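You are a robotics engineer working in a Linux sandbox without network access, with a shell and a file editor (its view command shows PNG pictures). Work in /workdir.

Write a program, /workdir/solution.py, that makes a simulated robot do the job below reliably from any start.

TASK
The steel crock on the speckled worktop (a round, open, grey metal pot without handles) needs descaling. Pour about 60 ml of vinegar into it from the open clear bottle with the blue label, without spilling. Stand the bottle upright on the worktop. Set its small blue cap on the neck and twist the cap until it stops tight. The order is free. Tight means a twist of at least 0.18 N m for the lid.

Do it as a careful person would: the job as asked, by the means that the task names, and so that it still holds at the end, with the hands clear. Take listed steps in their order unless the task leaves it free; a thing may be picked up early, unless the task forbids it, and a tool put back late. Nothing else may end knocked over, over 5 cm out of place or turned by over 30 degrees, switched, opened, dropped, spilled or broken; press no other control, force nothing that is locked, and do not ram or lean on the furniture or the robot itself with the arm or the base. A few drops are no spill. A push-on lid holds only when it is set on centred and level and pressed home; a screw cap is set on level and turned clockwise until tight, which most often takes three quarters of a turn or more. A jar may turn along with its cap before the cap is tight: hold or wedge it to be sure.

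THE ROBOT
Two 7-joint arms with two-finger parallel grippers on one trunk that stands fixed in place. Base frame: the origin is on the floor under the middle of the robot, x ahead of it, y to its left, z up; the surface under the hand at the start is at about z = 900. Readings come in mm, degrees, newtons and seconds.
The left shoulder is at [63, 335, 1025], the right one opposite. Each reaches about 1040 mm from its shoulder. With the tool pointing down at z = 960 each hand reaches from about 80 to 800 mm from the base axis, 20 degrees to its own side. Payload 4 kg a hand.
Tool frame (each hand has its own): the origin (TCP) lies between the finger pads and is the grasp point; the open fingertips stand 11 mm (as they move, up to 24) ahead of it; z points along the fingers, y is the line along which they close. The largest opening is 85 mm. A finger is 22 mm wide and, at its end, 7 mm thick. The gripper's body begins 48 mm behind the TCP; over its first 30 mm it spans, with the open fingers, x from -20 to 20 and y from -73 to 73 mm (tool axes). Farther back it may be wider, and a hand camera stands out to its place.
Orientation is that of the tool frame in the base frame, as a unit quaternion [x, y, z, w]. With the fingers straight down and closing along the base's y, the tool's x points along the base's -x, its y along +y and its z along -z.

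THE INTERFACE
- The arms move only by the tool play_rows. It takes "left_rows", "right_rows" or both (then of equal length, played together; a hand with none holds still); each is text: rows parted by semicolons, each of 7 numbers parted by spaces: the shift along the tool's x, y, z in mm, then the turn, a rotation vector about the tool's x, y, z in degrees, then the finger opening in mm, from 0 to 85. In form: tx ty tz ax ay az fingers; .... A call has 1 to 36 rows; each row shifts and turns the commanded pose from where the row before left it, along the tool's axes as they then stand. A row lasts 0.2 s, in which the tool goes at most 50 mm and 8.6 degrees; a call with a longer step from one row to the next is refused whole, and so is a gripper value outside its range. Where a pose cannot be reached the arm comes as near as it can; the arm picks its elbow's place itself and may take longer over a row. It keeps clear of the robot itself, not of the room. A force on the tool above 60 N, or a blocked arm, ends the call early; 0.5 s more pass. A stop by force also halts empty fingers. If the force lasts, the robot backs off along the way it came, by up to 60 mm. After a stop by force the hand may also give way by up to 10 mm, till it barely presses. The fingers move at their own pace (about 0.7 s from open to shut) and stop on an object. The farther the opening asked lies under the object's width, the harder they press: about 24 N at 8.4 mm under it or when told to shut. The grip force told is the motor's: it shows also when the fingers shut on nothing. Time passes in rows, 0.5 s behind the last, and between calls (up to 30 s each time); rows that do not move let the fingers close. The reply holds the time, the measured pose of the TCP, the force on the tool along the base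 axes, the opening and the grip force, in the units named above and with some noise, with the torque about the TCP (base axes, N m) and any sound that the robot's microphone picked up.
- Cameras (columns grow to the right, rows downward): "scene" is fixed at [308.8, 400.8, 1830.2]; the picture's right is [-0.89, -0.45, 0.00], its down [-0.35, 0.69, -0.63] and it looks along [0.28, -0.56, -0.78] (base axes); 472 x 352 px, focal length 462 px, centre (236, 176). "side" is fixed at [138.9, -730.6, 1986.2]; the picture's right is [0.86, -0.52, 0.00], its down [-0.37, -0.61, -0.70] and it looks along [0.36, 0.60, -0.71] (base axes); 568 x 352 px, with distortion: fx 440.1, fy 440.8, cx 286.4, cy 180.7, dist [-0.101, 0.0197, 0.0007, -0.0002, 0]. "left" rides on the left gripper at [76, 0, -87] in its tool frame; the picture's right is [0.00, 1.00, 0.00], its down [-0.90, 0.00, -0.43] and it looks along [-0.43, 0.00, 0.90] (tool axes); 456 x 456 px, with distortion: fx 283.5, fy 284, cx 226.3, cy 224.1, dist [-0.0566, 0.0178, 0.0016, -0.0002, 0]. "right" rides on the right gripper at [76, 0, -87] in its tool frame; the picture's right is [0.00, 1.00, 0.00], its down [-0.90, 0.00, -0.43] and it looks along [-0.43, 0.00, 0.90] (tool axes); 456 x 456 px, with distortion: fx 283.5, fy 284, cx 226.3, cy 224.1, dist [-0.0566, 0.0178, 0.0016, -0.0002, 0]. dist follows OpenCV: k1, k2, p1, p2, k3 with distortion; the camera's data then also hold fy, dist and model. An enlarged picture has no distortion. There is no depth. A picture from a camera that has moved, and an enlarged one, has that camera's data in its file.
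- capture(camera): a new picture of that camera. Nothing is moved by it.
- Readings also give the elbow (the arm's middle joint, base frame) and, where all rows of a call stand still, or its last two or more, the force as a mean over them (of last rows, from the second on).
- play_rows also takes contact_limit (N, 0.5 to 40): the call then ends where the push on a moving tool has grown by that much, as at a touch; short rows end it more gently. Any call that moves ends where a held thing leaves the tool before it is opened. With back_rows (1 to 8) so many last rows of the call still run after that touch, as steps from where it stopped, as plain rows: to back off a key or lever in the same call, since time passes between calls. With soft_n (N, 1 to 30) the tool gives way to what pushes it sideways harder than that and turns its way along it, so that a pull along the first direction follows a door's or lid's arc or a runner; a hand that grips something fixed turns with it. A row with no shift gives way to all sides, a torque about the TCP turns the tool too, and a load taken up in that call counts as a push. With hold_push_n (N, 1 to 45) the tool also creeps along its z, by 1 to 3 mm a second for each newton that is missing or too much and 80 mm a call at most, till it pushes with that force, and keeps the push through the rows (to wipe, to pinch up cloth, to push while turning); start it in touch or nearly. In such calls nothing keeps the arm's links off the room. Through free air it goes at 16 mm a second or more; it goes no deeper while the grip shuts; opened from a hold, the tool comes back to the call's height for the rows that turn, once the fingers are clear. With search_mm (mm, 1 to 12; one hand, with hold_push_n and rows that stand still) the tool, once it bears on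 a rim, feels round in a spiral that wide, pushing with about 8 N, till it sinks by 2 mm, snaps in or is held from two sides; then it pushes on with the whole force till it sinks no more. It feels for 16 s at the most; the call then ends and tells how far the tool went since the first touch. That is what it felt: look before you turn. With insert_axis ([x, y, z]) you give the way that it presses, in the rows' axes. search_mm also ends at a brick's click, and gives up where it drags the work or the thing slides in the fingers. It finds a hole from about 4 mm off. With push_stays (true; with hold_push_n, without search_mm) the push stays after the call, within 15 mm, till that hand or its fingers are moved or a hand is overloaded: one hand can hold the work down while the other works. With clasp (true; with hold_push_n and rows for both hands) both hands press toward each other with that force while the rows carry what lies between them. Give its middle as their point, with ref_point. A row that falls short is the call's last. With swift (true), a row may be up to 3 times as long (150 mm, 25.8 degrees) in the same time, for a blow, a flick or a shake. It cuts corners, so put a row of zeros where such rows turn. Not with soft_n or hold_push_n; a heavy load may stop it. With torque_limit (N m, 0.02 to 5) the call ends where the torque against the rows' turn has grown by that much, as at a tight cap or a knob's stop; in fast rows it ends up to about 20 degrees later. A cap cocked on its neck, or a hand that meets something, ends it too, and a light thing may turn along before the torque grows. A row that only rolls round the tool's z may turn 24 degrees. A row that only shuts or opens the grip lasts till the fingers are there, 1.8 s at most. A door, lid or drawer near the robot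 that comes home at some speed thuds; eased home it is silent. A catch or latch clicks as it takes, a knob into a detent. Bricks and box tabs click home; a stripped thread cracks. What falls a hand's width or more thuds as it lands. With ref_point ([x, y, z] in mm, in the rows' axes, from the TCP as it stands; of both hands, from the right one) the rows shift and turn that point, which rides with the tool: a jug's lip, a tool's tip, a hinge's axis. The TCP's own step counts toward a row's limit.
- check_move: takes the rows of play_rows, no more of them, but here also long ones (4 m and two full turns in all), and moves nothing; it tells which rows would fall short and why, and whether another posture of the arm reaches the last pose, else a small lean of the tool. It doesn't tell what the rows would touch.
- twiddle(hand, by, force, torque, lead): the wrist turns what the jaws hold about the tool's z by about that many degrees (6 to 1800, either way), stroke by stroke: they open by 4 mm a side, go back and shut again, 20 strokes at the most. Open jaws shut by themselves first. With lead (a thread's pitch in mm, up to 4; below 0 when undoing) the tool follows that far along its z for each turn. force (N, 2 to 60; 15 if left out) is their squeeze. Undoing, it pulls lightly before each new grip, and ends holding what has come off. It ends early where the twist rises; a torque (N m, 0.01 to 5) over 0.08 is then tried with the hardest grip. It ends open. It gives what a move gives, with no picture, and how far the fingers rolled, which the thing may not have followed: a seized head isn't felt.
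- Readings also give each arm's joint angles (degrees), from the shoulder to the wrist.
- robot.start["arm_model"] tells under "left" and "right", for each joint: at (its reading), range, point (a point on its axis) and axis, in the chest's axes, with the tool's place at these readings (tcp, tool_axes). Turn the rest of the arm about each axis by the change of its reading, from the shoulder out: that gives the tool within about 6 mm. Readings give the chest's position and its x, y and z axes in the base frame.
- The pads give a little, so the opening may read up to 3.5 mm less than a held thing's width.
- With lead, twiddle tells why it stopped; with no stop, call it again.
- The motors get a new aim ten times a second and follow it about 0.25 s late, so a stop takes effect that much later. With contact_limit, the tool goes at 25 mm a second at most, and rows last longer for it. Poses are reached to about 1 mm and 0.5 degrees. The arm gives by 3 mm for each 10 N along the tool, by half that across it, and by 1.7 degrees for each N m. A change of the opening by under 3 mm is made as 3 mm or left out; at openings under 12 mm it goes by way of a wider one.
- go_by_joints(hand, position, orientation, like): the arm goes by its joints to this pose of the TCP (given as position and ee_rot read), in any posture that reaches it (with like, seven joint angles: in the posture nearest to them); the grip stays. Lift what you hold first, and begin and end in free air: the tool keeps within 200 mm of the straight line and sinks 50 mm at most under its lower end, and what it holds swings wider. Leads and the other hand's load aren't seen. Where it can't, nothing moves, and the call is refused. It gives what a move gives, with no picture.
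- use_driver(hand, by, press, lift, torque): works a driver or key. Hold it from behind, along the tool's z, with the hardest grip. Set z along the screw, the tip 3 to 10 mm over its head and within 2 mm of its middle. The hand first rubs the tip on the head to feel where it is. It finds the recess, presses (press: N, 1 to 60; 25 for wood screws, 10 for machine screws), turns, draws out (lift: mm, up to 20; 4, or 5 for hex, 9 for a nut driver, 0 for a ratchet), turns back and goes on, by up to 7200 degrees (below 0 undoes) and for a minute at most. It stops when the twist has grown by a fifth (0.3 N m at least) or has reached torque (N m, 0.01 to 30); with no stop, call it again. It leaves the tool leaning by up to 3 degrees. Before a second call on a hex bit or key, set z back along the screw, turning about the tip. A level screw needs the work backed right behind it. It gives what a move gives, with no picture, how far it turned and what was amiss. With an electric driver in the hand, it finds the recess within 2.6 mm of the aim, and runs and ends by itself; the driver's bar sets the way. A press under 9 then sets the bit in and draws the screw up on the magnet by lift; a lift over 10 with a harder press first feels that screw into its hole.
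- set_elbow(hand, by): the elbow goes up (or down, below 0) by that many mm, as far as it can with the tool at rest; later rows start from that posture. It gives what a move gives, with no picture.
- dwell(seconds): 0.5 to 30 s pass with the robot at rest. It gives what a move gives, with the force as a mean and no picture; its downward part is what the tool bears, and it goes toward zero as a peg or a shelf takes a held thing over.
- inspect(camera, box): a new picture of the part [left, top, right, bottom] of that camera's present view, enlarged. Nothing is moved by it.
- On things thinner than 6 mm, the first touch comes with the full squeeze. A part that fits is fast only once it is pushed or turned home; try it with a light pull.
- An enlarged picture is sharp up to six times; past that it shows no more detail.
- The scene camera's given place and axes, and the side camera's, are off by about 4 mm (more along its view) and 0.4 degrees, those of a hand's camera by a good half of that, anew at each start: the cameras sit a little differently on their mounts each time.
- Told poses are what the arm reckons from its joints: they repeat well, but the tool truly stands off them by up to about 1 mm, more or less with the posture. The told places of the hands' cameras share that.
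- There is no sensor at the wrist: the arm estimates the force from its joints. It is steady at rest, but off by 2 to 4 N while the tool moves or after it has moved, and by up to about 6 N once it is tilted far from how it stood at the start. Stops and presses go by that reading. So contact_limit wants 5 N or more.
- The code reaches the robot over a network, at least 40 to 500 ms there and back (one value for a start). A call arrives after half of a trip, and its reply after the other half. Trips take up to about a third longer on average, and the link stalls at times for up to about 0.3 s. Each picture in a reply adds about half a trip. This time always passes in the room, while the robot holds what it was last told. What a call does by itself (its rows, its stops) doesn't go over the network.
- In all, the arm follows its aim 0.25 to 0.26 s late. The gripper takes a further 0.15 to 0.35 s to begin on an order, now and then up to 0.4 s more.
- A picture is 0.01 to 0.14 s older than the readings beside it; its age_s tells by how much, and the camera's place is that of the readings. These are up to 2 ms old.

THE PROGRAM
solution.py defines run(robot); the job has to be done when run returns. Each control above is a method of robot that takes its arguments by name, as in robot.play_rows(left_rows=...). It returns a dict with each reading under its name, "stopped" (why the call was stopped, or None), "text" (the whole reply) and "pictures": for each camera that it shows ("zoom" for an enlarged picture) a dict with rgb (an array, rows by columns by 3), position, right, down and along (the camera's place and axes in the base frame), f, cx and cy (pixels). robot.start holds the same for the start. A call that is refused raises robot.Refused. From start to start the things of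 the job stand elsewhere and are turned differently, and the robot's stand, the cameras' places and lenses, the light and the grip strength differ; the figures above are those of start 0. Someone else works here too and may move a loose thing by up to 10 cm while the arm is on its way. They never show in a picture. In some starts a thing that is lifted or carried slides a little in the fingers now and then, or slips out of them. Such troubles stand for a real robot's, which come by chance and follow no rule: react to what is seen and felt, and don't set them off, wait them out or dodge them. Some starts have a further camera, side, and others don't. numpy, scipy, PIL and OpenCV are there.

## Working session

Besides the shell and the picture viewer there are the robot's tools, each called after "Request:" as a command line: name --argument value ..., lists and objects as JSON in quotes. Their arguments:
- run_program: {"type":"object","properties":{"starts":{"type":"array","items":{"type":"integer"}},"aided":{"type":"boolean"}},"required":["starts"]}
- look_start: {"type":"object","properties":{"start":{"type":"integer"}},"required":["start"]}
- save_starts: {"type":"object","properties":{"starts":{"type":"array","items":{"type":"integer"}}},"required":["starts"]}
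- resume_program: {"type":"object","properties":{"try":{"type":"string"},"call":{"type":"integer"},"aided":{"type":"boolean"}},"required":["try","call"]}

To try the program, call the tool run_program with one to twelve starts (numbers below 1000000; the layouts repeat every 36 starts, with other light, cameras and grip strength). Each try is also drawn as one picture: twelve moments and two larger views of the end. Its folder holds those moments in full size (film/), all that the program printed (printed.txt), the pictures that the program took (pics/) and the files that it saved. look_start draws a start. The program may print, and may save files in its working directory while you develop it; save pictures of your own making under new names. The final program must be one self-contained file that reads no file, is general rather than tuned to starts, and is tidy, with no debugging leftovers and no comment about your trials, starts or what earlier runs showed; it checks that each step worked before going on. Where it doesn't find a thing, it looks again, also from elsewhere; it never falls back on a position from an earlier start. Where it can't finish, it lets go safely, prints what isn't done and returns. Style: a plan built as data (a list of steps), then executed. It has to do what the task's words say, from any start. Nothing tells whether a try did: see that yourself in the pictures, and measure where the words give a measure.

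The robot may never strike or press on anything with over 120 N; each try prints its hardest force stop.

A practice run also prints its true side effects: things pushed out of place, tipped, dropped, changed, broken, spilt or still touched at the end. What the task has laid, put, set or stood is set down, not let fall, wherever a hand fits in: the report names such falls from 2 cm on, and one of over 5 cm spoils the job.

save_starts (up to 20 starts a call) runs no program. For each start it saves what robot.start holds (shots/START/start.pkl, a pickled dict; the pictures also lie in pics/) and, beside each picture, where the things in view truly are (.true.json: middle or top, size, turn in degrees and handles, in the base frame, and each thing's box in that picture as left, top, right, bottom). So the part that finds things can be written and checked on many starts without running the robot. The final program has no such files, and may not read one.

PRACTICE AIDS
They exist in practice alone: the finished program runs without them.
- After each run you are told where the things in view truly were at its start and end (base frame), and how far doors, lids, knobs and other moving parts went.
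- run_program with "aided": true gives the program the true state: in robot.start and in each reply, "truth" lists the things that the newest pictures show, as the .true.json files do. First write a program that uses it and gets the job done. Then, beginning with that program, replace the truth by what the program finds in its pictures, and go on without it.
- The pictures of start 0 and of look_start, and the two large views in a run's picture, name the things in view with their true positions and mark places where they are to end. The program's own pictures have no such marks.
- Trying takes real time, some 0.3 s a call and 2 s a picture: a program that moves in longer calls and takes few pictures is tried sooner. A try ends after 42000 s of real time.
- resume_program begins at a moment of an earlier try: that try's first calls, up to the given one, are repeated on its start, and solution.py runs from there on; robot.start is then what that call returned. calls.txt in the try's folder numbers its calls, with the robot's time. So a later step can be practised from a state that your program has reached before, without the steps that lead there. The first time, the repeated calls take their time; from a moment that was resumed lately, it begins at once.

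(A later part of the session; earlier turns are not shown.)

```bash
cd /workdir; ls -la . src dev runs | head -120
```

```text
.:
total 56
drwxr-xr-x  9 agent agent 4096 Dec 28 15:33 .
drwxr-xr-x 22 root  root  4096 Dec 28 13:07 ..
drwxr-xr-x  2 agent agent 4096 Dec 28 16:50 dev
-rw-r--r--  1 agent agent  630 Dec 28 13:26 mont.py
drwxr-xr-x  2 agent agent 4096 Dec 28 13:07 pics
drwxr-xr-x 50 agent agent 4096 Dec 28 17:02 runs
drwxr-xr-x 38 agent agent 4096 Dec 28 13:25 shots
-rw-r--r--  1 agent agent 1120 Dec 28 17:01 solution.py
drwxr-xr-x  2 agent agent 4096 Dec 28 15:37 src
drwxr-xr-x  3 agent agent 4096 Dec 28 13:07 start0
-rw-r--r--  1 agent agent  509 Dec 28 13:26 summ.py
drwxr-xr-x  2 agent agent 4096 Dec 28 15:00 v

dev:
total 96
drwxr-xr-x 2 agent agent 4096 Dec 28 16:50 .
drwxr-xr-x 9 agent agent 4096 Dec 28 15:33 ..
-rw-r--r-- 1 agent agent 3311 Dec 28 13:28 base.py
-rw-r--r-- 1 agent agent  934 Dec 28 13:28 e1.py
-rw-r--r-- 1 agent agent 1927 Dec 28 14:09 e2.py
-rw-r--r-- 1 agent agent 1465 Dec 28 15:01 e3.py
-rw-r--r-- 1 agent agent 1455 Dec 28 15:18 e4.py
-rw-r--r-- 1 agent agent 1121 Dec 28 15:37 e5.py
-rw-r--r-- 1 agent agent 2764 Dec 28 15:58 e6.py
-rw-r--r-- 1 agent agent 3550 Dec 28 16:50 e7.py
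-rw-r--r-- 1 agent agent 2842 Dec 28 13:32 kin.py
-rw-r--r-- 1 agent agent  631 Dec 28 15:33 layouts.py
-rw-r--r-- 1 agent agent  833 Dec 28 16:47 lib.py
-rw-r--r-- 1 agent agent  612 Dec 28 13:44 showlog.py
-rw-r--r-- 1 agent agent  889 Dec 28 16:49 slips.py
-rw-r--r-- 1 agent agent  465 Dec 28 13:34 t1.py
-rw-r--r-- 1 agent agent  856 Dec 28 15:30 t2.py
-rw-r--r-- 1 agent agent  974 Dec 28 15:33 t3.py
-rw-r--r-- 1 agent agent  771 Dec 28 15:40 t4.py
-rw-r--r-- 1 agent agent 1866 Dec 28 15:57 t5.py
-rw-r--r-- 1 agent agent  756 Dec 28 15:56 t6.py
-rw-r--r-- 1 agent agent  834 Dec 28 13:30 tile.py
-rw-r--r-- 1 agent agent 7746 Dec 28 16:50 x1.py

runs:
total 200
drwxr-xr-x 50 agent agent 4096 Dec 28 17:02 .
drwxr-xr-x  9 agent agent 4096 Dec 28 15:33 ..
drwxr-xr-x  4 agent agent 4096 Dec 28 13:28 003_start25
drwxr-xr-x  4 agent agent 4096 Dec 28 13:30 004_start25
drwxr-xr-x  4 agent agent 4096 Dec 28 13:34 005_start25
drwxr-xr-x  4 agent agent 4096 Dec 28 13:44 006_start25
drwxr-xr-x  4 agent agent 4096 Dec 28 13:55 007_start25
drwxr-xr-x  4 agent agent 4096 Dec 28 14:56 008_start25
drwxr-xr-x  4 agent agent 4096 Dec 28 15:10 009_start25
drwxr-xr-x  4 agent agent 4096 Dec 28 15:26 010_start133
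drwxr-xr-x  4 agent agent 4096 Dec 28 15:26 010_start169
drwxr-xr-x  4 agent agent 4096 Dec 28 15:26 010_start205
drwxr-xr-x  4 agent agent 4096 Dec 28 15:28 010_start25
drwxr-xr-x  4 agent agent 4096 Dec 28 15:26 010_start61
drwxr-xr-x  4 agent agent 4096 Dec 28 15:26 010_start97
drwxr-xr-x  4 agent agent 4096 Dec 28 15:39 011_start0
drwxr-xr-x  4 agent agent 4096 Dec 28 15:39 011_start1
drwxr-xr-x  4 agent agent 4096 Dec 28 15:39 011_start2
drwxr-xr-x  4 agent agent 4096 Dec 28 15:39 011_start3
drwxr-xr-x  4 agent agent 4096 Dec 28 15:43 012_start0
drwxr-xr-x  4 agent agent 4096 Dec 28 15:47 012_start1
drwxr-xr-x  4 agent agent 4096 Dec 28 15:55 013_start0
drwxr-xr-x  4 agent agent 4096 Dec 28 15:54 013_start2
drwxr-xr-x  4 agent agent 4096 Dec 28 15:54 013_start3
drwxr-xr-x  4 agent agent 4096 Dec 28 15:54 013_start4
drwxr-xr-x  4 agent agent 4096 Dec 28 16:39 014_start11284
drwxr-xr-x  4 agent agent 4096 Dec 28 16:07 014_start2054
drwxr-xr-x  4 agent agent 4096 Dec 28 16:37 014_start252111
drwxr-xr-x  4 agent agent 4096 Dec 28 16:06 014_start35976
drwxr-xr-x  4 agent agent 4096 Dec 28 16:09 014_start396
drwxr-xr-x  4 agent agent 4096 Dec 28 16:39 014_start432043
drwxr-xr-x  4 agent agent 4096 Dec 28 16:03 014_start559988
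drwxr-xr-x  4 agent agent 4096 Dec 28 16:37 014_start720009
drwxr-xr-x  4 agent agent 4096 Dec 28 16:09 014_start7312
drwxr-xr-x  4 agent agent 4096 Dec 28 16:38 014_start844429
drwxr-xr-x  4 agent agent 4096 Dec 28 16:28 014_start90037
drwxr-xr-x  4 agent agent 4096 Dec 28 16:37 014_start972014
drwxr-xr-x  4 agent agent 4096 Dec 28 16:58 015_start1086
drwxr-xr-x  4 agent agent 4096 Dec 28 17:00 015_start1124
drwxr-xr-x  4 agent agent 4096 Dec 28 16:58 015_start1163
drwxr-xr-x  4 agent agent 4096 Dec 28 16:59 015_start1201
drwxr-xr-x  4 agent agent 4096 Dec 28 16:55 015_start1241
drwxr-xr-x  4 agent agent 4096 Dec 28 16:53 015_start1280
drwxr-xr-x  4 agent agent 4096 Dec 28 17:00 015_start1317
drwxr-xr-x  4 agent agent 4096 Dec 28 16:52 015_start1354
drwxr-xr-x  4 agent agent 4096 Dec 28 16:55 015_start1392
drwxr-xr-x  4 agent agent 4096 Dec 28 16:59 015_start1430
drwxr-xr-x  4 agent agent 4096 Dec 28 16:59 015_start1473
drwxr-xr-x  4 agent agent 4096 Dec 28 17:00 015_start1510
drwxr-xr-x  4 agent agent 4096 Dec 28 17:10 016_start1510

src:
total 44
drwxr-xr-x 2 agent agent  4096 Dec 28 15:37 .
drwxr-xr-x 9 agent agent  4096 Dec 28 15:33 ..
-rw-r--r-- 1 agent agent 20679 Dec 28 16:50 core.py
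-rw-r--r-- 1 agent agent  1644 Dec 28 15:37 picture.py
-rw-r--r-- 1 agent agent  4544 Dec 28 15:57 plan.py
```

```bash
cd /workdir; cat src/core.py
```

```text
"""Pour 60 ml of vinegar into the steel crock, stand the bottle up and screw its cap on.

One hand (the holder) takes the bottle from the side, reads the level with its camera and tilts
the bottle to the angle at which 60 ml less stay in it. The other hand (the helper) watches the
crock, then fetches the cap and twists it on while the holder steadies the bottle.
Lengths are in mm, angles in degrees, places in the base frame.
"""
import cv2
import numpy as np
from scipy import ndimage, optimize
from scipy.spatial.transform import Rotation

# The things.
TOP = 900.0
BOTTLE_R, BOTTLE_H, MOUTH_R = 26.5, 186.0, 13.0
RING_R, RING_LOW, RING_HIGH = 16.0, 163.0, 167.0
LABEL_LOW, LABEL_HIGH = 10.0, 84.0
CAP_R, CAP_H = 16.0, 18.0
CROCK_R, CROCK_H = 58.0, 125.0
CLUTTER_H = 100.0

# The furniture, from the worktop's front edge and the sink's near edge.
WORKTOP_DEPTH = 596.0
CABINET_FROM, CABINET_Z = 285.0, 1465.0
TAP_FROM, TAP_SIDE, TAP_Z = 325.0, 210.0, 1270.0

# How the bottle is held and carried.
GRIP_PITCH, GRIP_HEIGHT = 10.0, 58.0
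STAND_OFF, CARRY_LIFT = 110.0, 35.0
FULL_ROLL = 106.0
OPEN, CAP_OPEN = 85.0, 56.0
CAP_GRIP, CAP_HOVER, NECK_HOVER = 26.0, 70.0, 50.0

UP = np.array([0.0, 0.0, 1.0])
OTHER = {"left": "right", "right": "left"}
SIDE = {"left": 1.0, "right": -1.0}
CAMERA_AT = np.array([76.0, 0.0, -87.0])
CAMERA_TILT = 25.4


class Failed(Exception):
    """A step could not be done."""


# ---------------------------------------------------------------- geometry

def unit(v):
    v = np.asarray(v, float)
    return v / np.linalg.norm(v, axis=-1, keepdims=True)


def heading(yaw):
    a = np.radians(yaw)
    return np.stack([np.cos(a), np.sin(a), np.zeros_like(a)], -1)


def bearing(v):
    return np.degrees(np.arctan2(v[..., 1], v[..., 0]))


def at_height(xy, z):
    xy = np.asarray(xy, float)
    return np.stack(np.broadcast_arrays(xy[..., 0], xy[..., 1], z), -1)


def tool_axes(yaw, pitch, roll=0.0):
    """Fingers toward `yaw`, `pitch` below level; the camera is on top at a roll of 0."""
    yaw, pitch, roll = np.broadcast_arrays(yaw, pitch, roll)
    level = Rotation.from_euler("ZYX", np.stack([yaw, pitch, roll], -1), degrees=True)
    return level.as_matrix() @ np.array([[0.0, 0, 1], [0, -1, 0], [1, 0, 0]])


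def turn_between(a, b):
    """The turn from axes a to axes b, as a rotation vector in a's own frame."""
    return Rotation.from_matrix(np.swapaxes(a, -1, -2) @ b).as_rotvec(degrees=True)


def between(p0, axes0, p1, axes1, t):
    turn = Rotation.from_rotvec(turn_between(axes0, axes1) * t, degrees=True).as_matrix()
    return p0 + (p1 - p0) * t, axes0 @ turn


def steps_for(p0, axes0, p1, axes1, shift, turn):
    far = np.linalg.norm(p1 - p0, axis=-1).max() / shift
    round_ = np.linalg.norm(turn_between(axes0, axes1), axis=-1).max() / turn
    return int(max(1, np.ceil(far), np.ceil(round_)))


def looking(eye, target, roll, above=0.0):
    """The tool's pose with its camera at `eye` and the target `above` degrees over its view's middle."""
    ray = target - eye
    dip = np.degrees(np.arctan2(-ray[..., 2], np.hypot(ray[..., 0], ray[..., 1])))
    axes = tool_axes(bearing(ray), dip + (above - CAMERA_TILT) * np.cos(np.radians(roll)), roll)
    return eye - axes @ CAMERA_AT, axes


class Grip:
    """Where the bottle sits in the holder, in the tool's axes."""

    def __init__(self, height=GRIP_HEIGHT, depth=0.0, pitch=GRIP_PITCH):
        a = np.radians(pitch)
        self.height, self.depth, self.pitch = height, depth, pitch
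        self.axis = np.array([np.cos(a), 0.0, -np.sin(a)])
        self.ahead = np.array([np.sin(a), 0.0, np.cos(a)])
        self.foot = self.ahead * depth - self.axis * height

    def point(self, height):
        return self.foot + np.multiply.outer(height, self.axis)

    def balls(self):
        return self.point(np.array([27.0, 60, 92, 122, 148, 172])), np.array([27.0, 27, 27, 22, 16, 16])

    def tilt(self, axes):
        return np.degrees(np.arccos(np.clip((axes @ self.axis)[..., 2], -1, 1)))

    def roll_for(self, tilt):
        a = np.radians(self.pitch)
        return np.degrees(np.arccos((np.cos(np.radians(tilt)) - np.sin(a) ** 2) / np.cos(a) ** 2))

    def upright(self, xy, yaw, lift=0.0):
        """The tool's pose with the bottle's foot `lift` above xy."""
        axes = tool_axes(yaw, self.pitch)
        return at_height(xy, TOP + lift) - axes @ self.foot, axes

    def pouring(self, crock, yaw, side, roll):
        """The tool's pose, rolled to one side, with the lip over the crock's middle."""
        axes = tool_axes(yaw, self.pitch, side * roll)
        axis = axes @ self.axis
        outward = unit(axis * [1, 1, 0])
        under = unit(axis * axis[..., 2:] - UP)
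        tilt = self.tilt(axes)
        lip = at_height(crock, TOP + CROCK_H + np.interp(tilt, [60, 75, 90], [52, 34, 22]))
        lip = lip - outward * np.interp(tilt, [60, 80], [22, 9])[..., None]
        return lip - under * MOUTH_R - axes @ self.point(BOTTLE_H), axes

    def beside(self, crock, yaw, side):
        """Where the bottle stands upright before it is rolled toward the crock."""
        return at_height(crock, TOP) + heading(yaw + 90.0 * side) * 155.0 + heading(yaw) * 15.0


# ---------------------------------------------------------------- the arms and the room

def hand_balls(opening):
    """Balls that cover the gripper, its camera and the wrist's camera housing."""
    w = opening / 2
    balls = np.array([
        [0, 0, -135, 44], [0, 0, -92, 42], [-42, 0, -95, 20], [76, 0, -87, 22], [55, 0, -108, 16],
        [52, 25, -162, 28], [52, -25, -162, 28], [0, 46, -64, 24], [0, -46, -64, 24],
        [0, w + 14, -38, 18], [0, -w - 14, -38, 18], [0, w + 2, -12, 12], [0, -w - 2, -12, 12],
        [0, w + 2, 8, 11], [0, -w - 2, 8, 11]], float)
    return balls[:, :3], balls[:, 3]


class Arm:
    """Kinematics of one arm, for many postures at once."""
    LINKS = [(1, 3, 0.3, 50), (1, 3, 0.55, 50), (1, 3, 0.8, 52), (3, 5, 0.0, 68), (3, 5, 0.25, 50),
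             (3, 5, 0.5, 48), (3, 5, 0.75, 50), (5, 6, 0.0, 60), (5, 6, 0.4, 46), (5, 6, 0.75, 44)]

    def __init__(self, start, name):
        model, chest = start["arm_model"][name], np.array(start["chest axes"]).T
        origin = np.array(start["chest position"])
        self.axis = unit(np.array(model["axis"]) @ chest.T)
        self.point = np.array(model["point"]) @ chest.T + origin
        self.zero = np.array(model["at"])
        self.low, self.high = np.array(model["range"]).T
        self.tcp = chest @ model["tcp"] + origin
        self.axes = Rotation.from_matrix(chest @ np.array(model["tool_axes"]).T).as_matrix()
        self.cross = [np.cross(np.eye(3), a) for a in self.axis]

    def forward(self, q):
        """The tool's place and axes, and each joint's axis and place."""
        angle = np.radians(np.atleast_2d(q) - self.zero)
        sin, cos = np.sin(angle)[..., None, None], np.cos(angle)[..., None, None]
        turn, shift = np.tile(np.eye(3), (len(angle), 1, 1)), np.zeros((len(angle), 3))
        axes, points = [], []
        for i, k in enumerate(self.cross):
            axes.append(turn @ self.axis[i])
            points.append(turn @ self.point[i] + shift)
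            turn = turn @ (np.eye(3) + sin[:, i] * k + (1 - cos[:, i]) * (k @ k))
            shift = points[-1] - turn @ self.point[i]
        return turn @ self.tcp + shift, turn @ self.axes, np.stack(axes, 1), np.stack(points, 1)

    def follow(self, q, p, axes, rounds=2):
        """Least joint motion from q to a pose, as the arm itself moves; and what is missing."""
        for left in range(rounds, -1, -1):
            tcp, now, joint_axes, points = self.forward(q)
            twist = np.cross(now, axes, axis=-2).sum(-1) / 2
            away = np.einsum("...ij,...ij->...", now, axes) < 1
            twist[away] = unit(twist[away] + 1e-6)
            error = np.hstack([(p - tcp) / 300, twist])
            if not left:
                return q, np.linalg.norm(error, axis=1) * 300
            jac = np.concatenate([np.cross(joint_axes, tcp[:, None] - points) / 300, joint_axes], 2)
            square = jac.transpose(0, 2, 1) @ jac + 1e-4 * np.eye(6)
            step = (jac @ np.linalg.solve(square, error[..., None]))[..., 0]
            q = q + np.degrees(step / np.maximum(1, 2 * np.abs(step).max(1, keepdims=True)))

    def slack(self, q):
        """Degrees to the nearest joint limit."""
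        return np.minimum(q - self.low, self.high - q).min(-1)

    def seeds(self, count):
        """Varied postures with the elbow up, to start the search for a pose from."""
        low, high = [-80, 5, -80, 30, -170, -110, -170], [80, 60, 80, 130, 170, 110, 170]
        return np.random.default_rng(count).uniform(low, high, (count, 7))

    def balls(self, q, opening, load=None):
        """Centres and radii of balls that cover the arm, the hand and what it holds."""
        tcp, axes, _, points = self.forward(q)
        local, radii = hand_balls(opening)
        if load is not None:
            local, radii = np.vstack([local, load[0]]), np.r_[radii, load[1]]
        links = np.stack([points[:, a] * (1 - t) + points[:, b] * t for a, b, t, _ in self.LINKS], 1)
        centres = np.concatenate([links, tcp[:, None] + local @ axes.transpose(0, 2, 1)], 1)
        return centres, np.r_[[link[3] for link in self.LINKS], radii]


def box_gap(points, low, high):
    out = np.maximum(np.array(low) - points, points - np.array(high))
    return np.linalg.norm(np.maximum(out, 0), axis=-1) + np.minimum(out.max(-1), 0)


class Room:
    """What an arm has to keep clear of: furniture, upright cylinders and the other arm."""

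    def __init__(self, front, sink, cylinders=(), balls=None, floor=TOP):
        far = 1e4
        self.front, self.floor, self.cylinders, self.balls = front, floor, list(cylinders), balls
        self.boxes = [([front + WORKTOP_DEPTH - 20, -far, 0], [far, far, far]),
                      ([front + CABINET_FROM, -far, CABINET_Z], [far, far, far]),
                      ([front + TAP_FROM, sink + TAP_SIDE, 0], [far, sink + TAP_SIDE + 90, TAP_Z]),
                      ([-far, -far, 0], [-150, far, far]), ([-far, -55, 0], [15, 55, far])]

    def gap(self, centres, radii):
        """The least free space round each set of balls; less is needed over the bare top."""
        x, y, z = np.moveaxis(centres, -1, 0)
        gap = np.hypot(np.maximum(self.front - 40 - x, 0), np.maximum(z - self.floor, 0)) + 20
        for low, high in self.boxes:
            gap = np.minimum(gap, box_gap(centres, low, high))
        for cx, cy, radius, height in self.cylinders:
            out, above = np.hypot(x - cx, y - cy) - radius, z - TOP - height
            gap = np.minimum(gap, np.hypot(np.maximum(out, 0), np.maximum(above, 0)) + 8)
        if self.balls is not None:
            others, sizes = self.balls
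            square = (centres ** 2).sum(-1)[..., None] - 2 * centres @ others.T + (others ** 2).sum(-1)
            gap = np.minimum(gap, (np.sqrt(np.maximum(square, 0)) - sizes).min(-1) - 15)
        return (gap - radii).min(-1)


def safety(arm, q, room, opening, load=None):
    """1 and more is ample room and joint range, 0 is none."""
    centres, radii = arm.balls(q, opening, load)
    outer = slice(7, None)
    own = np.linalg.norm(centres[:, outer, None] - centres[:, None, :2], axis=-1).min(-1) - 50
    base = np.hypot(np.linalg.norm(centres[:, outer, :2] - arm.point[0, :2], axis=-1),
                    np.maximum(centres[:, outer, 2] - arm.point[1, 2], 0)) - 60
    gap = np.minimum(room.gap(centres, radii), (np.minimum(own, base) - radii[outer]).min(-1))
    return np.minimum((gap - 10) / 15, (arm.slack(q) - 2) / 10)


class Routes:
    """Many candidate routes of one arm, grown together and thinned out as they go."""

    def __init__(self, arm, q):
        self.arm, self.q = arm, np.atleast_2d(np.array(q, float))
        self.p, self.axes = arm.forward(self.q)[:2]
        self.safe, self.cost = np.full(len(self.q), 1.5), np.zeros(len(self.q))
        self.notes = {"trace": np.zeros((len(self.q), 0, 7))}

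    def __len__(self):
        return len(self.q)

    def __getitem__(self, name):
        return self.notes[name]

    def keep(self, index):
        self.q, self.p, self.axes = self.q[index], self.p[index], self.axes[index]
        self.safe, self.cost = self.safe[index], self.cost[index]
        self.notes = {name: value[index] for name, value in self.notes.items()}
        return self

    def fork(self, **choices):
        """Branch every route over all combinations of these choices."""
        for name, values in choices.items():
            values, count = np.array(values, float), len(self)
            self.keep(np.repeat(np.arange(count), len(values)))
            self.notes[name] = values[np.tile(np.arange(len(values)), count)]
        return self

    def worth(self):
        return np.minimum(self.safe, 1) + 0.2 * np.minimum(self.safe, 1.5) - self.cost

    def best(self, count):
        return self.keep(np.argsort(-self.worth())[:count])

    def clear_of(self, room, opening=OPEN, load=None, missing=0.0):
        """Keep the routes that stand free in this room."""
        if len(self):
            now = safety(self.arm, self.q, room, opening, load)
            self.safe = np.minimum(self.safe, np.where(missing < 2, now, -1))
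        return self.keep(self.safe > 0)

    def traced(self):
        self.notes["trace"] = np.concatenate([self["trace"], self.q[:, None]], 1)
        return self

    def jump(self, p, axes, room, opening=OPEN, load=None):
        """Begin at these poses, in whatever posture lies near each route's present one."""
        if not len(self):
            return self
        p, axes = np.broadcast_to(p, self.p.shape), np.broadcast_to(axes, self.axes.shape)
        q, missing = self.arm.follow(self.q, p, axes, 25)
        self.q, self.p, self.axes = (q + 180) % 360 - 180, p, axes
        self.notes["posture"] = self.q
        elbow = self.arm.forward(self.q)[3][:, 3]
        self.cost = self.cost + np.maximum(1330 - elbow[:, 2], 0) / 1500 + (self.q[:, 1] < 0) * 0.2
        return self.clear_of(room, opening, load, missing).traced()

    def go(self, p, axes, room, opening=OPEN, load=None):
        """Go on along straight lines to these poses."""
        if not len(self):
            return self
        self.notes["to"] = np.broadcast_to(p, self.p.shape)
        self.notes["to_axes"] = np.broadcast_to(axes, self.axes.shape)
        count = steps_for(self.p, self.axes, self["to"], self["to_axes"], 30, 9)
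        for left in range(count, 0, -1):
            self.p, self.axes = between(self.p, self.axes, self["to"], self["to_axes"], 1 / left)
            q, missing = self.arm.follow(self.q, self.p, self.axes)
            self.cost = self.cost + np.abs(q - self.q).max(1) / 2500
            self.q = q
            if not len(self.clear_of(room, opening, load, missing)):
                break
        return self.traced()

    def winner(self):
        if not len(self):
            return None
        self.best(1)
        return {"safe": self.safe[0], "worth": self.worth()[0], "q": self.q[0],
                **{name: value[0] for name, value in self.notes.items()}}


def joint_path(arm, q0, q1, room, opening, attempt=0):
    """Postures from q0 to q1, straight in the joints or by way of one more posture."""
    rng = np.random.default_rng(attempt)
    vias = (q0 + q1) / 2 + np.vstack([np.zeros(7), rng.normal(0, 1, (600, 7)) * rng.uniform(10, 50, (600, 1))])
    t = np.linspace(0, 1, 13)[:, None, None]
    paths = np.concatenate([q0 + (vias - q0) * t, (vias + (q1 - vias) * t)[1:]])
    ends = safety(arm, np.array([q0, q1]), room, opening).min()
    safe = safety(arm, paths[1:-1].reshape(-1, 7), room, opening).reshape(-1, len(vias)).min(0)
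    length = np.linalg.norm(vias - q0, axis=1) + np.linalg.norm(vias - q1, axis=1)
    best = np.argmax(np.minimum(safe, 1.2) - np.abs(length - length[0] - 40 * attempt) / 200)
    if safe[best] < min(0.2, ends - 0.1):
        return None
    hops = []
    for a, b in [(q0, q1)] if best == 0 else [(q0, vias[best]), (vias[best], q1)]:
        count = int(np.ceil(np.abs(b - a).max() / 50))
        hops += [a + (b - a) * (i + 1) / count for i in range(count)]
    return hops


# ---------------------------------------------------------------- the robot

class Rig:
    """The robot's controls, with the commanded poses kept track of."""

    def __init__(self, robot):
        self.robot, self.now = robot, robot.start
        self.arm = {hand: Arm(robot.start, hand) for hand in SIDE}
        self.aim = {hand: self.pose(hand) for hand in SIDE}
        self.opening = {hand: OPEN for hand in SIDE}

    def call(self, name, **arguments):
        reply = getattr(self.robot, name)(**arguments)
        if "left_position" in reply:
            self.now = reply
        return reply

    def pose(self, hand):
        return np.array(self.now[hand + "_position"]), Rotation.from_quat(self.now[hand + "_ee_rot"]).as_matrix()

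    def joints(self, hand):
        return np.array(self.now[hand + "_joint angles"])

    def width(self, hand):
        return self.now[hand + "_width"]

    def balls(self, hand):
        centres, radii = self.arm[hand].balls(self.joints(hand), self.width(hand))
        return centres[0], radii

    def settled(self, hand, reply):
        """Whether the hand has reached its aim; if not, it goes on from where it is."""
        (p, axes), (aim, aim_axes) = self.pose(hand), self.aim[hand]
        if reply["stopped"] or np.linalg.norm(p - aim) > 5 or np.linalg.norm(turn_between(axes, aim_axes)) > 2.5:
            self.aim[hand] = (p, axes)
            return False
        return True

    def play(self, hand, poses, **options):
        """One row to each pose; true if the hand got there without a stop."""
        for first in range(0, len(poses), 36):
            rows = []
            for p, axes in poses[first:first + 36]:
                aim, aim_axes = self.aim[hand]
                row = [*(aim_axes.T @ (p - aim)), *turn_between(aim_axes, axes), self.opening[hand]]
                rows.append(" ".join(f"{value:.3f}" for value in row))
                self.aim[hand] = (p, axes)
            if not self.settled(hand, self.call("play_rows", **{hand + "_rows": ";".join(rows)}, **options)):
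                return False
        return True

    def move(self, hand, *goals, shift=25.0, turn=6.0, **options):
        """Straight lines through the goals, at most `shift` mm and `turn` degrees a row."""
        poses, last = [], self.aim[hand]
        for goal in goals:
            count = steps_for(*last, *goal, shift, turn)
            poses += [between(*last, *goal, (i + 1) / count) for i in range(count)]
            last = goal
        return self.play(hand, poses, **options)

    def shift(self, hand, by, **options):
        p, axes = self.aim[hand]
        return self.move(hand, (p + by, axes), **options)

    def fingers(self, hand, opening):
        self.opening[hand] = opening
        self.play(hand, [self.aim[hand]])
        return self.width(hand)

    def wait(self, seconds):
        self.call("dwell", seconds=seconds)

    def hop(self, hand, q):
        p, axes = (value[0] for value in self.arm[hand].forward(q)[:2])
        try:
            reply = self.call("go_by_joints", hand=hand, position=p.tolist(), like=q.tolist(),
                              orientation=Rotation.from_matrix(axes).as_quat().tolist())
        except self.robot.Refused:
            return False
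        self.aim[hand] = (p, axes)
        return self.settled(hand, reply)

    def swing(self, hand, q, room):
        """Take the empty hand to a posture along a free way in the joints."""
        for attempt in range(3):
            hops = joint_path(self.arm[hand], self.joints(hand), q, room, self.width(hand), attempt)
            if hops and all(self.hop(hand, hop) for hop in hops):
                return True
        return False

    def capture(self, camera):
        return Picture(self.call("capture", camera=camera)["pictures"][camera])

    def close_up(self, picture, camera, target, radius):
        """An enlarged picture of what lies within `radius` of a point; the camera has not moved."""
        half = np.clip(radius * picture.focal[0] / ((target - picture.position) @ picture.axes[2]), 36, 200)
        middle = np.clip(picture.project(target), half, picture.size - half)
        return self.enlarge(camera, [*(middle - half), *(middle + half)])

    def enlarge(self, camera, box):
        return Picture(self.call("inspect", camera=camera, box=[int(round(v)) for v in box])["pictures"]["zoom"])
```

```bash
cd /workdir; cat src/picture.py src/plan.py
```

```text
# ---------------------------------------------------------------- pictures

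class Picture:
    """One picture, with the camera that took it."""

    def __init__(self, data):
        self.rgb = np.ascontiguousarray(data["rgb"])
        self.position = np.array(data["position"], float)
        self.axes = np.array([data["right"], data["down"], data["along"]], float)
        self.focal = np.array([data["f"], data.get("fy", data["f"])], float)
        self.centre = np.array([data["cx"], data["cy"]], float)
        self.dist = np.array(data.get("dist", np.zeros(5)), float)
        self.size = np.array(self.rgb.shape[1::-1])

    def distort(self, flat):
        k1, k2, p1, p2, k3 = self.dist
        x, y = flat[..., 0], flat[..., 1]
        r2 = np.minimum(x * x + y * y, 2.0)
        grown = 1 + r2 * (k1 + r2 * (k2 + r2 * k3))
        return np.stack([x * grown + 2 * p1 * x * y + p2 * (r2 + 2 * x * x),
                         y * grown + p1 * (r2 + 2 * y * y) + 2 * p2 * x * y], -1)

    def project(self, points):
        local = (np.asarray(points, float) - self.position) @ self.axes.T
        return self.centre + self.focal * self.distort(local[..., :2] / np.maximum(local[..., 2:], 1e-3))

    def rays(self, pixels):
        seen = (np.asarray(pixels, float) - self.centre) / self.focal
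        flat = seen.copy()
        for _ in range(8):
            flat += seen - self.distort(flat)
        return unit(np.concatenate([flat, np.ones_like(flat[..., :1])], -1) @ self.axes)

    def on_level(self, pixels, z):
        rays = self.rays(pixels)
        return self.position + rays * ((z - self.position[2]) / rays[..., 2:])

# ---------------------------------------------------------------- planning

def plan_view(arm, q, eyes, target, room):
    """The handiest posture with the camera at one of the eyes (x, y, z, cost), looking at the target."""
    routes = Routes(arm, np.vstack([q, arm.seeds(14)])).fork(eye=eyes, roll=[0, 180])
    routes.jump(*looking(routes["eye"][:, :3], target, routes["roll"]), room)
    routes.cost += routes["eye"][:, 3] + np.abs(routes.q - q).sum(1) / 1500
    return routes.winner()


def plan_grasp(routes, bottle, room, room_without_bottle):
    """Grow routes that come down before the bottle, slide round it and lift it."""
    grip = Grip()
    routes.fork(grasp_yaw=np.arange(-135, 136, 15))
    p, axes = grip.upright(bottle, routes["grasp_yaw"])
    routes.jump(p - heading(routes["grasp_yaw"]) * STAND_OFF + UP * 120, axes, room)
    routes.go(routes.p - UP * 120, routes.axes, room)
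    routes.go(*grip.upright(bottle, routes["grasp_yaw"]), room_without_bottle)
    return routes.go(routes.p + UP * CARRY_LIFT, routes.axes, room_without_bottle, 2 * BOTTLE_R)


def plan_pour(routes, grip, crock, room):
    """Grow routes that carry the bottle beside the crock, pour and come upright again."""
    held = dict(room=room, opening=2 * BOTTLE_R, load=grip.balls())
    routes.fork(pour_yaw=np.arange(-120, 121, 15), side=[-1, 1], carry_lift=[CARRY_LIFT, CROCK_H + 30])
    routes.keep(np.abs(routes["pour_yaw"] - bearing(routes.axes[:, :, 2])) < 110)
    routes.cost += (routes["carry_lift"] - CARRY_LIFT) / 400

    def beside(lift):
        return grip.upright(grip.beside(crock, routes["pour_yaw"], routes["side"]), routes["pour_yaw"], lift)

    def rolled(roll):
        return grip.pouring(crock, routes["pour_yaw"], routes["side"], roll)

    legs = [lambda: (at_height(routes.p, TOP + grip.height + routes["carry_lift"]), routes.axes),
            lambda: beside(routes["carry_lift"]), lambda: rolled(60), lambda: rolled(FULL_ROLL),
            lambda: rolled(60), lambda: beside(CARRY_LIFT)]
    for leg in legs:
        if len(routes):
            routes.go(*leg(), **held)
    return routes


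def plan_set_down(routes, grip, spots, room):
    """Grow routes that stand the bottle on one of the spots (x, y, cost) and draw back from it."""
    held = dict(room=room, opening=2 * BOTTLE_R, load=grip.balls())
    routes.fork(spot=spots, stand_yaw=np.arange(-105, 106, 15), return_lift=[CARRY_LIFT, CROCK_H + 30])
    routes.keep(np.abs(routes["stand_yaw"] - bearing(routes.axes[:, :, 2])) < 70)
    routes.cost += routes["spot"][:, 2] + (routes["return_lift"] - CARRY_LIFT) / 400
    legs = [(lambda: (at_height(routes.p, TOP + grip.height + routes["return_lift"]), routes.axes), held),
            (lambda: grip.upright(routes["spot"], routes["stand_yaw"], routes["return_lift"]), held),
            (lambda: grip.upright(routes["spot"], routes["stand_yaw"]), dict(room=room)),
            (lambda: (routes.p - heading(routes["stand_yaw"]) * 70, routes.axes), dict(room=room))]
    for leg, how in legs:
        if len(routes):
            routes.go(*leg(), **how)
    return routes


def upright_tool(xy, z, yaw, pitch=90.0):
    return at_height(xy, z), tool_axes(yaw, pitch)


def plan_fetch(routes, cap, room, pitch=90.0):
    """Grow routes that come down on the cap and lift it."""
    routes.fork(cap_yaw=np.arange(-180, 180, 30), veer=[-45, 0, 45])
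    inward = heading(bearing(routes.arm.point[0, :2] - cap) + routes["veer"])
    routes.notes["above"] = at_height(cap, TOP + 200) + inward * 140
    routes.cost += np.abs(routes["veer"]) / 500
    routes.jump(routes["above"], tool_axes(routes["cap_yaw"], pitch), room, CAP_OPEN)
    for z in CAP_HOVER, CAP_GRIP + 8, CAP_HOVER:
        routes.go(at_height(cap, TOP + z), routes.axes, room, CAP_OPEN)
    return routes.go(routes["above"], routes.axes, room, CAP_OPEN)


def plan_twist(routes, spot, room):
    """Grow routes that carry the cap over the neck, with room for the wrist to roll."""
    routes.fork(neck_yaw=np.arange(-180, 180, 30))
    routes.keep(np.abs(turn_between(routes.axes, tool_axes(routes["neck_yaw"], 90.0))[:, 2]) < 125)
    legs = [lambda: (at_height(routes.p, TOP + BOTTLE_H + NECK_HOVER), routes.axes),
            lambda: upright_tool(spot, TOP + BOTTLE_H + NECK_HOVER, routes["neck_yaw"]),
            lambda: upright_tool(spot, TOP + BOTTLE_H + 10, routes["neck_yaw"])]
    for leg in legs:
        if len(routes):
            routes.go(*leg(), room, CAP_OPEN)
    routes.cost += np.abs(routes.q[:, 6]) / 500
    return routes
```

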